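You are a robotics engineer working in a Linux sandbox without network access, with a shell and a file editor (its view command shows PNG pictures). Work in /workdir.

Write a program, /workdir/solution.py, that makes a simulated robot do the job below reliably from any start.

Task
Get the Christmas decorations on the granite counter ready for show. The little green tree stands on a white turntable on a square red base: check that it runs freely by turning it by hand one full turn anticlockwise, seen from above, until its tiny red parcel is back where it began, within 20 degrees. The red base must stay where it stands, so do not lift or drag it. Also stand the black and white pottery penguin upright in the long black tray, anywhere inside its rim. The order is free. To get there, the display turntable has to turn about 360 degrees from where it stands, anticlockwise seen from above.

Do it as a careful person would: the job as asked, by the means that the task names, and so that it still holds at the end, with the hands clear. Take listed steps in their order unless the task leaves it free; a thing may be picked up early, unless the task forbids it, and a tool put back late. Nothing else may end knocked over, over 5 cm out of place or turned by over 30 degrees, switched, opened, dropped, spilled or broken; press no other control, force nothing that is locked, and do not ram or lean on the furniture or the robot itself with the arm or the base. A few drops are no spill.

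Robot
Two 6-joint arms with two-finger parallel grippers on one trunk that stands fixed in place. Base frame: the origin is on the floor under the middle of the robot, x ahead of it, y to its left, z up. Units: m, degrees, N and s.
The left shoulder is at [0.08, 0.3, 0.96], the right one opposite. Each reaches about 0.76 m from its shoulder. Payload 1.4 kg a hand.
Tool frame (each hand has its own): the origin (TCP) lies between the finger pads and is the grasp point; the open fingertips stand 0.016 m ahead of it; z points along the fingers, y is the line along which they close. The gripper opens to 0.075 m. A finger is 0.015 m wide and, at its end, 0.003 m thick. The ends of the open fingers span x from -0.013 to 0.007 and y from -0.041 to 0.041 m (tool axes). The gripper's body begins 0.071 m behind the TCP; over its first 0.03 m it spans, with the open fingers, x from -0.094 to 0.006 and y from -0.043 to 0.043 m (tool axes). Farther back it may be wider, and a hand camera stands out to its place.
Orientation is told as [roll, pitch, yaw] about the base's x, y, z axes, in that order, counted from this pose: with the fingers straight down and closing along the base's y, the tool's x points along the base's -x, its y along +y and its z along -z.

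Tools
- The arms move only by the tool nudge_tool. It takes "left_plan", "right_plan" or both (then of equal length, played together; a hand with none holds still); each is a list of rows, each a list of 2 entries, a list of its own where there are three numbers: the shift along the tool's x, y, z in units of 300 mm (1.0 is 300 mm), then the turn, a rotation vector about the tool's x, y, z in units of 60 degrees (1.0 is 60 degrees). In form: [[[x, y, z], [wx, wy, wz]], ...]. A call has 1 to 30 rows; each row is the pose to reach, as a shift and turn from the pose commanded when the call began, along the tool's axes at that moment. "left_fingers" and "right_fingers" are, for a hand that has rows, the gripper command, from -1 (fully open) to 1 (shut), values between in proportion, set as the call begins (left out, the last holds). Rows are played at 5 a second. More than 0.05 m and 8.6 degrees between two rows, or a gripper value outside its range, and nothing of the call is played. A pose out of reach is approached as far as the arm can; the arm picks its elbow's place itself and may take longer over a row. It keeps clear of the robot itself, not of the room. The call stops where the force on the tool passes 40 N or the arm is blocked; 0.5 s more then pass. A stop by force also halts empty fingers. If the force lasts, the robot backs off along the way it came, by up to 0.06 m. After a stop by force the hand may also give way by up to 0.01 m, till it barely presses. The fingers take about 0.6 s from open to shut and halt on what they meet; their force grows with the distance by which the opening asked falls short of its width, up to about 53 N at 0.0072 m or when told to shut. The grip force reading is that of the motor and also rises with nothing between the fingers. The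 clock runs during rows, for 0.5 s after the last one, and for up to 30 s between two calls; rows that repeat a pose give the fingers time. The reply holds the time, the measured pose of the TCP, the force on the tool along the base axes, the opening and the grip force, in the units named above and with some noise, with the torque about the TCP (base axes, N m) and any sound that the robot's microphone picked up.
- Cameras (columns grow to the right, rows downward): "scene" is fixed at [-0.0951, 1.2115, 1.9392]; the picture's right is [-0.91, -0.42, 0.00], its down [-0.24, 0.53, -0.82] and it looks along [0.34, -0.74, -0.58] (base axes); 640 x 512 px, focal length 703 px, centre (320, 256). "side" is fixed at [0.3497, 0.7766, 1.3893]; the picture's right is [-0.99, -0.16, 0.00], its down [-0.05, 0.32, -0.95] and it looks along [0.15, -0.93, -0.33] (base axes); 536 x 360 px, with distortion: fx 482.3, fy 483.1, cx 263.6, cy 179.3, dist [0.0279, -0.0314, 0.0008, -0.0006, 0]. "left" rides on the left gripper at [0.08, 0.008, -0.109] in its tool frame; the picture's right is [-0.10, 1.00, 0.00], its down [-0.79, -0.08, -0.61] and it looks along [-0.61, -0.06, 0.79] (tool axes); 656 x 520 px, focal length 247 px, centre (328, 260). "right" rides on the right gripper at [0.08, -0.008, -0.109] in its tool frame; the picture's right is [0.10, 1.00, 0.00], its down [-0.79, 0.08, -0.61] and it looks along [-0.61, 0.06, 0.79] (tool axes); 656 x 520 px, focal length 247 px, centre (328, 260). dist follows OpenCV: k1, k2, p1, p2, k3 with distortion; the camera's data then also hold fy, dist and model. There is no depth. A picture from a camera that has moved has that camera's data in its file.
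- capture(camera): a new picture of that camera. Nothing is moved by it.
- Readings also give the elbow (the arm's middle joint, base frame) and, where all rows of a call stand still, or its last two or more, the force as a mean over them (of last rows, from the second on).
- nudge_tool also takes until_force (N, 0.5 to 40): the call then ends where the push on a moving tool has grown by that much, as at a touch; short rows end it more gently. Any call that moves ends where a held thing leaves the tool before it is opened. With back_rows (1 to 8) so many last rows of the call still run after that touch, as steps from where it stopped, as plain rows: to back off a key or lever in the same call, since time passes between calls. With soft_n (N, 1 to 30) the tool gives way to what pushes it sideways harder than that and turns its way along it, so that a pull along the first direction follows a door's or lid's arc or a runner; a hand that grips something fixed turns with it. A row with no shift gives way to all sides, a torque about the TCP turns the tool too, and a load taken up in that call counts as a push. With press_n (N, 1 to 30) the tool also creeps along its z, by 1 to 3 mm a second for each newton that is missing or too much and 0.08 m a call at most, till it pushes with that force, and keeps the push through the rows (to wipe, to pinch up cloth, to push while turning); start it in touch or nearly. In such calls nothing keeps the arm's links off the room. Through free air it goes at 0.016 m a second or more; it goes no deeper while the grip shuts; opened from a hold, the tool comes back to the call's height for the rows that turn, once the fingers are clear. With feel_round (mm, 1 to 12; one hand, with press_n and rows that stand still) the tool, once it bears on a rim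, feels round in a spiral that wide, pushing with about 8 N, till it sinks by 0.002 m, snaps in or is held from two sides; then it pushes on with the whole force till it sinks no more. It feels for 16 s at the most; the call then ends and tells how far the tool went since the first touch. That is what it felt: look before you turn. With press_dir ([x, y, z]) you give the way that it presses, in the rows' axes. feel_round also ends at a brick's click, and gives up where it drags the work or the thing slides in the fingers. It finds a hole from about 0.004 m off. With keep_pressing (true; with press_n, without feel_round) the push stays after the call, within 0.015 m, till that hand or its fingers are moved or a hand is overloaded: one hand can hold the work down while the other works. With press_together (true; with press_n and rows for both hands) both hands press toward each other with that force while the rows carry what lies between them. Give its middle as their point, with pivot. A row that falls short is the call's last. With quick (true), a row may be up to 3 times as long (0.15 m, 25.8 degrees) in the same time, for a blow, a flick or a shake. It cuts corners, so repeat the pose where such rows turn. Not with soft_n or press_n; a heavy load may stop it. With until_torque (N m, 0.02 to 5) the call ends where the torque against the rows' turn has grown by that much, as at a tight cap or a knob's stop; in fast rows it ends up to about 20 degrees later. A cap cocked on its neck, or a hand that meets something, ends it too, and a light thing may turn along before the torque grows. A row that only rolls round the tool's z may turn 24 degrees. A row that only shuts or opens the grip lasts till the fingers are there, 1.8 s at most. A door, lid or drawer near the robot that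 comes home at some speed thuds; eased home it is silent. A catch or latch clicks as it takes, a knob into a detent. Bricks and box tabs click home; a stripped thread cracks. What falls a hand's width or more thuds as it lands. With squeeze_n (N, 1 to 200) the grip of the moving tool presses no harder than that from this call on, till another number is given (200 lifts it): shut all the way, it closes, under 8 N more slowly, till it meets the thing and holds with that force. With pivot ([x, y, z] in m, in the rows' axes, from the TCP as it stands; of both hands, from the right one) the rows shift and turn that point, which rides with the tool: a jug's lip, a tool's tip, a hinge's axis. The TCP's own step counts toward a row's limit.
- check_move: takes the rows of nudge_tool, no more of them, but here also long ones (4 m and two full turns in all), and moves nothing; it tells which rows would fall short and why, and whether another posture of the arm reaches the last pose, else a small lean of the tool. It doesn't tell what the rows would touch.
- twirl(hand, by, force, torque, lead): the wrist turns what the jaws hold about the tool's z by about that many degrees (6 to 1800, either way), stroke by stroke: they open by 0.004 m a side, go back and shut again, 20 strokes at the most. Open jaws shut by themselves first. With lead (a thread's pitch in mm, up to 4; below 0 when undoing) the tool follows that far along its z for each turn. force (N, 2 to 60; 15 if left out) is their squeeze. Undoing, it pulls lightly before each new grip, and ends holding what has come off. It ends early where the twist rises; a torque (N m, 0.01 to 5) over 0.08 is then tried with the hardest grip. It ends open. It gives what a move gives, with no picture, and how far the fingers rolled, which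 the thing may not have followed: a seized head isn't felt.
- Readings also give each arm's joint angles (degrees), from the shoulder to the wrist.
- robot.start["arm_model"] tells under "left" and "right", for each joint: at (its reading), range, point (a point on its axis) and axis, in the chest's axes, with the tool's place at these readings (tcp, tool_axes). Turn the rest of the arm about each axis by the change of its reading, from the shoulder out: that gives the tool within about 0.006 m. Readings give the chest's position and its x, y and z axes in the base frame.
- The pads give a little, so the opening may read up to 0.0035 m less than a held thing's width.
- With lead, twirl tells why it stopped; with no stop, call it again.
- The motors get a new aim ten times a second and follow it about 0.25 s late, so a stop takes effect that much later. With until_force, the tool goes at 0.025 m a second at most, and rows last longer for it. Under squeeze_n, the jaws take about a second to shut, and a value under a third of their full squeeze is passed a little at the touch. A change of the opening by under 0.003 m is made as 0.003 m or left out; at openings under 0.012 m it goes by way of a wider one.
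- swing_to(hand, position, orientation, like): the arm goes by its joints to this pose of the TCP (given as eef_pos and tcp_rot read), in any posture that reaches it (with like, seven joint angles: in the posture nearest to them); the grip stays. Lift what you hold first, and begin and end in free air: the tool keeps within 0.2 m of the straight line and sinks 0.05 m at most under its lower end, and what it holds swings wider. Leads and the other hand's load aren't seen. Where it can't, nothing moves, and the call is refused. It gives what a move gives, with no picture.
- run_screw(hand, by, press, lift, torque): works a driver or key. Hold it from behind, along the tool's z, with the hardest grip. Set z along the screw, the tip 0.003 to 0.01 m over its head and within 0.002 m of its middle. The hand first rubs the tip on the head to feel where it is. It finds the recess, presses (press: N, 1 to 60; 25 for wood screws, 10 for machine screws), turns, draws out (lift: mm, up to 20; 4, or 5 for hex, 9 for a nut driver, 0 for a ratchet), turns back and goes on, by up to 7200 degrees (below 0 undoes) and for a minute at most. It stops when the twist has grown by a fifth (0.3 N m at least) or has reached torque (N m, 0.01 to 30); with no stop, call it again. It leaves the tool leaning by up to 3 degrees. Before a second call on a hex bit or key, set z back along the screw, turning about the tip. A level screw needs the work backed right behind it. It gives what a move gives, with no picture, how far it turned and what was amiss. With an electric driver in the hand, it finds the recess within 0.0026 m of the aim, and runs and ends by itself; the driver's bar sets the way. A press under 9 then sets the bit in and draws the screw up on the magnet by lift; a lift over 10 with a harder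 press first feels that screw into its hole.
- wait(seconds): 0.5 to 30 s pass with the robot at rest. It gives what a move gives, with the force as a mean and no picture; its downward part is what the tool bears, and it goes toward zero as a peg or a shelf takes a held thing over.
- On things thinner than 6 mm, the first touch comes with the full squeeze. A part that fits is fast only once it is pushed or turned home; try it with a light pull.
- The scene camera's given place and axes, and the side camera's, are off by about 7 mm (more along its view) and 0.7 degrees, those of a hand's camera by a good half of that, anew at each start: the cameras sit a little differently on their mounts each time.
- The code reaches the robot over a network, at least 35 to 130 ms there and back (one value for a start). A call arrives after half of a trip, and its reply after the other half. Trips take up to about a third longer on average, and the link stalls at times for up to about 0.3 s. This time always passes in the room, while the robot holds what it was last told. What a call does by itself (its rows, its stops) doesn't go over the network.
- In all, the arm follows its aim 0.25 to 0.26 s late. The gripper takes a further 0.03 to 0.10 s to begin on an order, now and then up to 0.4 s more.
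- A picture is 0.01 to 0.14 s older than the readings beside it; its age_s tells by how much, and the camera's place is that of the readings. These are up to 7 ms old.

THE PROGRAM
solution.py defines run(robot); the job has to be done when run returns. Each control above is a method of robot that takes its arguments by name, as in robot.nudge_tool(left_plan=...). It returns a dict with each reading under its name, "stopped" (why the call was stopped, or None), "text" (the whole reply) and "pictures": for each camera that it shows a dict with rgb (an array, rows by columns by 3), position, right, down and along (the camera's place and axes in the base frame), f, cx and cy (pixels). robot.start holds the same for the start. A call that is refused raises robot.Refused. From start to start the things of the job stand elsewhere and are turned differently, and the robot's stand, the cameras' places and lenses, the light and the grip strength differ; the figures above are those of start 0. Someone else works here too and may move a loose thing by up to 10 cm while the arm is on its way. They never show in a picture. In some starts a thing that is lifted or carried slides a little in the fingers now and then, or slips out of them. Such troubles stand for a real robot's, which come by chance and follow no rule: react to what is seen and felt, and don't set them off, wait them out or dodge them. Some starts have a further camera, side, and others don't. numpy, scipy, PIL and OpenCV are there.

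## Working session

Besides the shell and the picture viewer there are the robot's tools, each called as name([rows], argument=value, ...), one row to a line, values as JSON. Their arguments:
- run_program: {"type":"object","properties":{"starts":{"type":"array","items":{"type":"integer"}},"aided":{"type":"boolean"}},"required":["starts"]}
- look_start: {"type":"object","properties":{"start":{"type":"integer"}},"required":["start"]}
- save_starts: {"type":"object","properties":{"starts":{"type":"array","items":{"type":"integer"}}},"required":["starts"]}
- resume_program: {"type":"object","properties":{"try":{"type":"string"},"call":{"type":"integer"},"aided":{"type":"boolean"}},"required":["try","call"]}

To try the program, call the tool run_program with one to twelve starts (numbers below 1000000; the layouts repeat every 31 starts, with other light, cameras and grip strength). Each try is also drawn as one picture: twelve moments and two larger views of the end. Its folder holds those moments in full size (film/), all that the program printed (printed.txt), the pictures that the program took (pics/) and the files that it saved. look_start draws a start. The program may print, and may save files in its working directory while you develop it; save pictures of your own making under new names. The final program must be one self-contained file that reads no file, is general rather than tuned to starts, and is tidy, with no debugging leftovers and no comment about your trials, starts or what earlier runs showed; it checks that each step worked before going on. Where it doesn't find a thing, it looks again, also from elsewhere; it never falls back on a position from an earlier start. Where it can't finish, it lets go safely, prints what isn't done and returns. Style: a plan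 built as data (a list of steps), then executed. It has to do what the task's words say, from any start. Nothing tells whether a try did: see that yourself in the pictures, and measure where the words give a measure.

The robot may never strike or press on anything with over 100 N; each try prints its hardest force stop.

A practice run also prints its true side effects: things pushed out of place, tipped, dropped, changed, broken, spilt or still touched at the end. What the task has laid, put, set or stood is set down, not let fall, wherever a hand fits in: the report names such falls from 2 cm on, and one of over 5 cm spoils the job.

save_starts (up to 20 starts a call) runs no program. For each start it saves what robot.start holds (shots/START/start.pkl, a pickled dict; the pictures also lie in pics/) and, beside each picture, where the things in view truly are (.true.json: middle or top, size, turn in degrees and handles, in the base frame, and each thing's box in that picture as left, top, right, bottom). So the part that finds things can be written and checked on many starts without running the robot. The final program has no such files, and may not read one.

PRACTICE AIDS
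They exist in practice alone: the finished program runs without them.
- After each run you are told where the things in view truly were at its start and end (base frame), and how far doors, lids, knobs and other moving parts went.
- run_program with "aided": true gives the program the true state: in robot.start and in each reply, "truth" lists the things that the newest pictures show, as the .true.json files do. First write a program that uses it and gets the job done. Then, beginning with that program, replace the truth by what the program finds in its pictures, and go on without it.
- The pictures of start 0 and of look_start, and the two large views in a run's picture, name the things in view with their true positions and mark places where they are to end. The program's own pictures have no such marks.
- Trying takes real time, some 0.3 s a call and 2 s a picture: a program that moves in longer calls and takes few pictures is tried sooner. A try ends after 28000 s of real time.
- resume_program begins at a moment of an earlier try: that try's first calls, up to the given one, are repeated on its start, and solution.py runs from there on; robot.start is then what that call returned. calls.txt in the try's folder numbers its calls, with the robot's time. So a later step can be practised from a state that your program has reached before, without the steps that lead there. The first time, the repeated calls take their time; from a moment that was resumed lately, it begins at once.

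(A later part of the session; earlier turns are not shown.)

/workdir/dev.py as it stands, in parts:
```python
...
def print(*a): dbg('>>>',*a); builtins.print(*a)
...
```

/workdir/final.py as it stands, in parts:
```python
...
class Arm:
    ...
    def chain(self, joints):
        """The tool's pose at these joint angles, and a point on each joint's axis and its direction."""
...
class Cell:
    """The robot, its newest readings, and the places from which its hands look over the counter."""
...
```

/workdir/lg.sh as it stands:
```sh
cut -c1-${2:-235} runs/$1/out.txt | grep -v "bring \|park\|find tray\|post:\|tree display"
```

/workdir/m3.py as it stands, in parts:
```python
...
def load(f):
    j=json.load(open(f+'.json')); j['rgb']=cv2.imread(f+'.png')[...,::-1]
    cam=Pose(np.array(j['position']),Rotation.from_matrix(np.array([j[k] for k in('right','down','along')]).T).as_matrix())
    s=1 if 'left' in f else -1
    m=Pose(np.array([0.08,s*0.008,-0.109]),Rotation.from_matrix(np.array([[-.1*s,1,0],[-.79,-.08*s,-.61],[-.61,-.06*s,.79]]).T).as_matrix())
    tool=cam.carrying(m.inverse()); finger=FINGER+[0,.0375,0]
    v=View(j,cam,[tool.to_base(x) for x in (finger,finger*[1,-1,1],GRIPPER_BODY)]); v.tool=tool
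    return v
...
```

```bash
cd /workdir; cat > reach_check2.py <<'E'
import pickle, glob, numpy as np
from scipy.optimize import minimize
import final as F
np.set_printoptions(precision=3,suppress=True,linewidth=170)
s=pickle.load(open(sorted(glob.glob('shots/*/start.pkl'))[0],'rb'))
class R: start=s
cell=F.Cell(R); arm=cell.left; head=np.array([.803,.038,1.035])
print('pivots\n',arm.pivots,'\naxes\n',arm.axes,'\ntcp',arm.rest_tool.p)
for el in (30,22,14):
    row=[]
    for roll in (0,20,35,45,55,65,90):
        b=[list(x) for x in arm.limits.T]; b[2][0]=el; best=None
        for sg in (1,-1):
            def cost(j):
                T=arm.chain(j)[0]
                return 1e4*np.sum((T.p-head)**2)+1e3*(abs(T.R[2,1])-np.sin(np.radians(roll)))**2
            r=minimize(cost,np.array([19,76,el+2,-20,90,sg*max(roll,1)]),bounds=b,method='L-BFGS-B',options=dict(ftol=1e-13,gtol=1e-9))
            if best is None or r.fun<best.fun: best=r
        T=arm.chain(best.x)[0]
        row.append('roll %d: %.0f mm (dip %.0f)'%(roll,1000*np.linalg.norm(T.p-head),np.degrees(np.arcsin(-T.R[2,2]))))
    print('elbow>=',el,' | '.join(row))
E
python reach_check2.py; for r in 102_start305 105_start324 107_start324; do echo "== $r"; sh lg.sh $r 215 | grep -v "find penguin" | head -22; done; echo; cat x19.py | head -50
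```

```text
pivots
 [[0.06  0.3   0.919]
 [0.08  0.3   0.96 ]
 [0.116 0.3   1.222]
 [0.349 0.299 1.126]
 [0.389 0.299 1.052]
 [0.35  0.299 1.017]] 
axes
 [[ 0.     0.    -1.   ]
 [ 0.004  1.     0.   ]
 [ 0.004  1.     0.   ]
 [ 0.004  1.     0.   ]
 [ 1.    -0.004  0.005]
 [-0.005  0.005  1.   ]] 
tcp [0.306 0.298 0.885]
elbow>= 30 roll 0: 16 mm (dip -16) | roll 20: 16 mm (dip -15) | roll 35: 15 mm (dip -14) | roll 45: 15 mm (dip -13) | roll 55: 15 mm (dip -11) | roll 65: 15 mm (dip -10) | roll 90: 14 mm (dip -5)
elbow>= 22 roll 0: 12 mm (dip -16) | roll 20: 12 mm (dip -15) | roll 35: 12 mm (dip -14) | roll 45: 11 mm (dip -13) | roll 55: 11 mm (dip -11) | roll 65: 11 mm (dip -10) | roll 90: 10 mm (dip -5)
elbow>= 14 roll 0: 11 mm (dip -16) | roll 20: 11 mm (dip -15) | roll 35: 10 mm (dip -14) | roll 45: 10 mm (dip -13) | roll 55: 10 mm (dip -11) | roll 65: 9 mm (dip -10) | roll 90: 9 mm (dip -5)
== 102_start305
RESUMED 100_start305 196.7
    GRASP left az -30 dip -2 roll 35 short 0.07 gaps [  6.  20.  78.   8. 122.  74.] sides (0.029, 0.0375) penguin [0.8472 0.0402 0.9636] yaw 220 place [0.6128 0.1099 0.9592] post [-0.086 -0.117  0.   ]
    GRASP left az -24 dip 1 roll 35 short 0.013 gaps [ 11.  30.  31.   8. 102.  70.] sides (0.0375, 0.0375) penguin [0.7969 0.0509 0.9138] yaw 215 place [0.594  0.1357 0.9176] post [-0.078 -0.106 -0.003]
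#10 t=242.0 approach l at [0.6656 0.0678 1.0535] dip 21 az -23 lag [-3.   0.   2.8] [-0.1  0.4  0.2] F [-2.2, -0.1, -0.3] w 0.0751 g 0.1 el 64.4 
    GRASP left az -30 dip -2 roll 35 short 0.042 gaps [ -2.  10.  48.   8. 100.  72.] sides (0.0375, 0.0375) penguin [0.8157 0.0503 0.9185] yaw 218 place [0.6131 0.1347 0.9328] post [-0.078 -0.106 -0.001]
#12 t=248.3 approach l at [0.7248 0.0705 1.0486] dip 3 az -30 lag [-2.8 -0.4  4.2] [0.3 0.1 0.3] F [-6.2, 1.5, -0.1] w 0.0751 g 0.0 el 65.6 
    follow penguin: [0.8181 0.0503 0.9197] tilt 3 q 0.95 l 0.57 yaw -141 head in tool [33.9  7.4 96.2] | true [0.804, 0.046, 0.994] -141.0 0
    GRASP left az -30 dip -2 roll 35 short 0.042 gaps [ -2.  11.  48.   8. 101.  71.] sides (0.0375, 0.0375) penguin [0.8181 0.0503 0.9197] yaw 219 place [0.6155 0.1349 0.9331] post [-0.078 -0.106 -0.001]
#14 t=252.9 approach l at [0.7681 0.0481 1.0558] dip 2 az -30 lag [-0.1  2.7  8. ] [ 0.1 -0.8 -0.1] F [-4.9, 1.9, 0.4] w 0.0751 g 0.1 el 31.1 
    follow penguin: [0.8197 0.0466 0.9226] tilt 3 q 0.88 l 0.50 yaw -141 head in tool [37.4 -1.  50.2] | true [0.804, 0.046, 0.994] -141.0 0
    GRASP left az -30 dip -2 roll 35 short 0.042 gaps [ -2.  11.  48.   8. 101.  71.] sides (0.0375, 0.0375) penguin [0.8197 0.0466 0.9226] yaw 219 place [0.617  0.1312 0.9354] post [-0.078 -0.106 -0.001]
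>>> Approach: the penguin is out of the left arm's reach.
#16 t=258.8 withdraw/let_go l at [0.7059 0.0596 1.1019] dip 3 az -30 lag [  2.3  -2.  -10.2] [0.4 1.  0.1] F [7.1, -3.4, 1.0] w 0.0751 g 0.0 el 63.6 
    GRASP left az -30 dip 1 roll 35 short 0.07 gaps [  8.  20.  79.   8. 122.  74.] sides (0.029, 0.0375) penguin [0.8462 0.0411 0.9636] yaw 221 place [0.6123 0.1103 0.9587] post [-0.086 -0.118  0.   ]
    GRASP left az -24 dip 1 roll 35 short 0.013 gaps [ 11.  31.  32.   8. 102.  71.] sides (0.0375, 0.0375) penguin [0.7958 0.0517 0.9144] yaw 217 place [0.592  0.1348 0.9193] post [-0.077 -0.107 -0.003]
#25 t=315.5 approach l at [0.6652 0.068  1.0578] dip 20 az -23 lag [-2.6 -0.2  6.2] [-0.3 -0.2  0.3] F [-3.5, 1.5, 0.0] w 0.0751 g 0.1 el 64.6 
    GRASP left az -30 dip 1 roll 35 short 0.042 gaps [ -2.  10.  50.   8. 101.  73.] sides (0.0375, 0.0375) penguin [0.8158 0.0508 0.9177] yaw 218 place [0.6125 0.1335 0.9333] post [-0.077 -0.107 -0.001]
#27 t=322.8 approach l at [0.727  0.0704 1.0599] dip 3 az -30 lag [-3.1  0.   4.9] [0.1 0.2 0.1] F [-1.1, 1.1, 1.3] w 0.0751 g 0.1 el 62.7 
    follow penguin: [0.8185 0.0499 0.9207] tilt 2 q 0.93 l 0.57 yaw -141 head in tool [41.6  0.2 94.7] | true [0.804, 0.046, 0.994] -141.0 0
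    GRASP left az -30 dip -2 roll 35 short 0.042 gaps [ -1.  11.  49.   8. 102.  72.] sides (0.0375, 0.0375) penguin [0.8185 0.0499 0.9207] yaw 219 place [0.615  0.1328 0.9332] post [-0.077 -0.107 -0.001]
#29 t=327.1 approach l at [0.7672 0.0476 1.0581] dip 2 az -30 lag [-0.7  2.4  9.6] [ 0.2 -0.7  0.1] F [-4.5, 1.8, 1.2] w 0.0751 g 0.1 el 31.6 
    follow penguin: [0.8192 0.0469 0.9224] tilt 3 q 0.88 l 0.46 yaw -141 head in tool [40.  -2.2 50.2] | true [0.804, 0.046, 0.994] -141.0 0
== 105_start324
RESUMED 103_start324 198.2
    NO GRASP [0.9055 0.0631 0.9665]
    GRASP left az -24 dip 1 roll 35 short 0.07 gaps [15. 25. 26.  8. 96. 48.] sides (0.0375, 0.0375) penguin [0.8205 0.0293 0.9667] yaw 12 place [0.5452 0.152  0.9831] post [-0.126 -0.075  0.004]
    GRASP left az -30 dip 10 roll 0 short 0.007 gaps [15. 51. 11.  8. 96. 37.] sides (0.029, 0.0375) penguin [0.7376 0.0077 0.8984] yaw 252 place [0.516  0.1355 0.9131] post [-0.083 -0.067  0.004]
#12 t=260.1 approach l at [0.6444 0.0751 1.053 ] dip 24 az -30 lag [-3.8 -0.8  2.3] [-0.1  0.6  0.1] F [-6.9, 1.8, -1.9] w 0.0662 g 0.0 el 64.2 
>>> Approach: the penguin is no longer where it stood.
#14 t=266.9 withdraw/let_go l at [0.5922 0.1054 1.1077] dip 24 az -30 lag [ 1.5 -1.2 -6.7] [0.3 0.9 0.3] F [5.3, -2.1, 2.9] w 0.0662 g 0.1 el 72.5 
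    NO GRASP [0.854  0.0396 0.9715]
    NO GRASP [0.855  0.0398 0.9577]
    GRASP left az -30 dip -5 roll -35 short 0.022 gaps [ -2.  28.  -3.   8. 103.   6.] sides (0.026, 0.026) penguin [ 0.7706 -0.0198  0.886 ] yaw 244 place [0.53   0.1202 0.9061] post [-0.134 -0.035  0.009]
    GRASP left az -24 dip -2 roll -35 short 0.032 gaps [  4.  64.   7.   8. 124.  11.] sides (0.026, 0.026) penguin [ 0.7797 -0.0065  0.8817] yaw 249 place [0.5265 0.1078 0.914 ] post [-0.138 -0.043  0.012]
#29 t=357.7 approach l at [0.6822 0.0768 1.0563] dip 25 az -25 lag [-2.2 -1.5  4.4] [ 0.6 -0.4 -0.2] F [-7.6, 0.7, -2.0] w 0.0517 g 0.1 el 43.0 
    GRASP left az -24 dip -5 roll -35 short 0.019 gaps [ -2.  60.   2.   8. 125.  10.] sides (0.026, 0.026) penguin [ 0.7768 -0.0008  0.9127] yaw 242 place [0.5226 0.1132 0.9328] post [-0.138 -0.042  0.007]
#31 t=366.2 approach l at [0.7301 0.0501 1.0469] dip 4 az -24 lag [-1.4  2.8 10.7] [-0.1 -0.6 -0. ] F [-1.4, 0.7, 1.6] w 0.0517 g 0.1 el 56.4 
    follow penguin: [0.7787 0.     0.9135] tilt 3 q 0.76 l 0.55 yaw -118 head in tool [38.2 -4.4 72.2] | true [0.775, -0.004, 0.994] 68.0 0
    GRASP left az -24 dip -5 roll -35 short 0.022 gaps [ -2.  59.   2.   8. 124.  11.] sides (0.026, 0.026) penguin [0.7787 0.     0.9135] yaw 242 place [0.5244 0.1135 0.9325] post [-0.138 -0.042  0.004]
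#33 t=370.5 approach l at [0.7579 0.0348 1.0505] dip 3 az -24 lag [-0.   2.   8.6] [-0.5 -0.3 -0.1] F [3.9, -0.9, 2.0] w 0.0517 g 0.2 el 30.3 
    follow penguin: [0.782  0.     0.9166] tilt 3 q 0.68 l 0.46 yaw -117 head in tool [37.7 -0.  42.6] | true [0.775, -0.004, 0.994] 68.0 0
    GRASP left az -24 dip -5 roll -35 short 0.022 gaps [ -2.  59.   3.   8. 125.  10.] sides (0.026, 0.026) penguin [0.782  0.     0.9166] yaw 243 place [0.5275 0.1137 0.9334] post [-0.138 -0.042  0.004]
#35 t=375.6 reach_head l at [0.7669 0.0117 1.0257] dip -3 az -24 lag [-0.3  3.5  8.2] [-0.1 -0.2 -0.1] F [-5.3, 2.0, 1.0] w 0.0517 g 0.0 el 30.0 
    follow penguin: [ 0.7883 -0.0011  0.9168] tilt 3 q 0.49 l 0.73 yaw -114 head in tool [ 9.8  3.  28.7] | true [0.775, -0.004, 0.994] 68.0 0
#37 t=380.2 reach_head l at [0.7658 0.0125 1.0258] dip -3 az -24 lag [ 0.   4.4 24.9] [-0.7 -1.9  0.2] F [-6.3, 3.5, 2.4] w 0.0517 g 0.1 el 33.0 
== 107_start324
RESUMED 105_start324 375.6
    follow penguin: [ 0.787  -0.0011  0.9166] tilt 4 q 0.67 l 0.74 yaw 66 head in tool [10.4  2.9 29.1] | true [0.775, -0.004, 0.994] 68.0 0
TEST start w 0.0517 g 0.1 el 30.0
#2 t=380.1  l at [0.7726 0.0111 1.0289] dip -4 az -24 lag [ 0.1  1.9 20.2] [-1.2 -1.9 -0. ] F [1.7, -0.1, 2.3] w 0.0517 g 0.0 el 19.6 
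    follow penguin: [ 0.7939 -0.0021  0.9183] tilt 5 q 0.63 l 0.75 yaw 65 head in tool [12.6  4.1 32. ] | true [0.775, -0.004, 0.994] 68.0 0
TEST fwd w 0.0517 g 0.0 el 19.6
#4 t=383.8  l at [0.7738 0.0125 1.03  ] dip -5 az -23 lag [ 1.3  3.3 21.3] [-1.1 -2.5  0.4] F [1.9, -1.3, 1.7] w 0.0248 g 0.2 el 19.5 
    follow penguin: [ 0.7965 -0.0047  0.9172] tilt 3 q 0.70 l 0.78 yaw 64 head in tool [16.6  2.2 32. ] | true [0.777, -0.005, 0.994] 67.0 0
TEST shut w 0.0248 g 0.2 el 19.5
#6 t=389.9  l at [0.7665 0.0157 1.0764] dip -10 az -23 lag [-0.1  0.6 -2.4] [0.  0.4 0. ] F [-5.4, 2.0, -0.5] w 0.0248 g 0.1 el 27.9 
    follow penguin: NONE | true [0.778, -0.006, 0.994] 66.0 0
TEST lift w 0.0248 g 0.1 el 27.9
#8 t=396.7  l at [0.7352 0.0286 1.065 ] dip -9 az -23 lag [  1.5  -0.8 -12.5] [0.2 0.9 0.1] F [7.2, -2.2, -0.2] w 0.0248 g 0.0 el 58.6 
    follow penguin: NONE | true [0.778, -0.006, 0.994] 66.0 0
TEST back w 0.0248 g 0.0 el 58.6
#10 t=401.4  l at [0.7367 0.0291 1.0466] dip -7 az -23 lag [ 0.5  1.4 36. ] [-2.1 -4.3  0.4] F [-4.4, 2.2, 2.3] w 0.0248 g 0.1 el 59.3 
    follow penguin: NONE | true [0.778, -0.006, 0.994] 66.0 0
TEST down w 0.0248 g 0.1 el 59.3
#12 t=403.7  l at [0.7368 0.029  1.0463] dip -7 az -23 lag [ 0.6  1.3 35.7] [-2.1 -4.2  0.3] F [-5.3, 1.4, 2.2] w 0.0599 g 0.1 el 59.2 
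    follow penguin: NONE | true [0.778, -0.006, 0.994] 66.0 0
TEST open w 0.0599 g 0.1 el 59.2

def _run(robot):
    global STRAIGHTEST_ELBOW
    cell=resumed(robot); arm=cell.left; fwd,sq,shut,up=map(float,open('/workdir/exp.txt').read().split())
    STRAIGHTEST_ELBOW=18
    P=Pose(np.array([0.7883,-0.0011,0.9168]),yaw(68-90))
    def show(tag):
        nonlocal P
        v=arm.look(); P=follow(v,PENGUIN,P) or P
        dbg('TEST',tag,'w',arm.opening,'g',arm.reading('grasp_force'),'el',arm.joints[2])
    show('start'); h=heading(arm.azimuth_to(arm.tool.p))
    T=arm.tool
    if fwd:
        arm.steer(T.shifted(0.02*UP),T.shifted(fwd*h+0.02*UP),T.shifted(fwd*h-0.002*UP),pace=0.008); show('fwd')
    try:
        arm.set_fingers(shut,squeeze_n=sq); show('shut')
        T=arm.tool; inh=T.inverse().carrying(P)
        arm.steer(T.shifted(up*UP-0.004*h),sag=Penguin.SAG,pace=0.005); P=arm.tool.carrying(inh); show('lift')
        arm.steer(T.shifted(up*UP-0.04*h),sag=Penguin.SAG,pace=0.008); P=arm.tool.carrying(inh); show('back')
        arm.steer(T.shifted(-0.04*h),pace=0.005); P=arm.tool.carrying(inh); show('down')
    except Trouble as t: print(t)
    arm.set_fingers(0.06); show('open')
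```

```bash
cd /workdir; md5sum solution.py; grep -n "^import\|^from" solution.py; echo "-- leftovers:"; grep -nEi "\bopen\(|pickle|truth|dbg|debug|todo|imwrite|\.save|sleep|earlier run|start [0-9]+" solution.py; echo "-- end"; python -c "import solution; print(solution.run)"
```

```text
cb8d90d12750b8377cc5c8148696a7ee  solution.py
7:from collections import namedtuple
8:from itertools import takewhile
10:import cv2
11:import numpy as np
12:from scipy.ndimage import map_coordinates
13:from scipy.optimize import least_squares
14:from scipy.spatial.transform import Rotation
-- leftovers:
-- end
<function run at 0x7f88bb343560>
```

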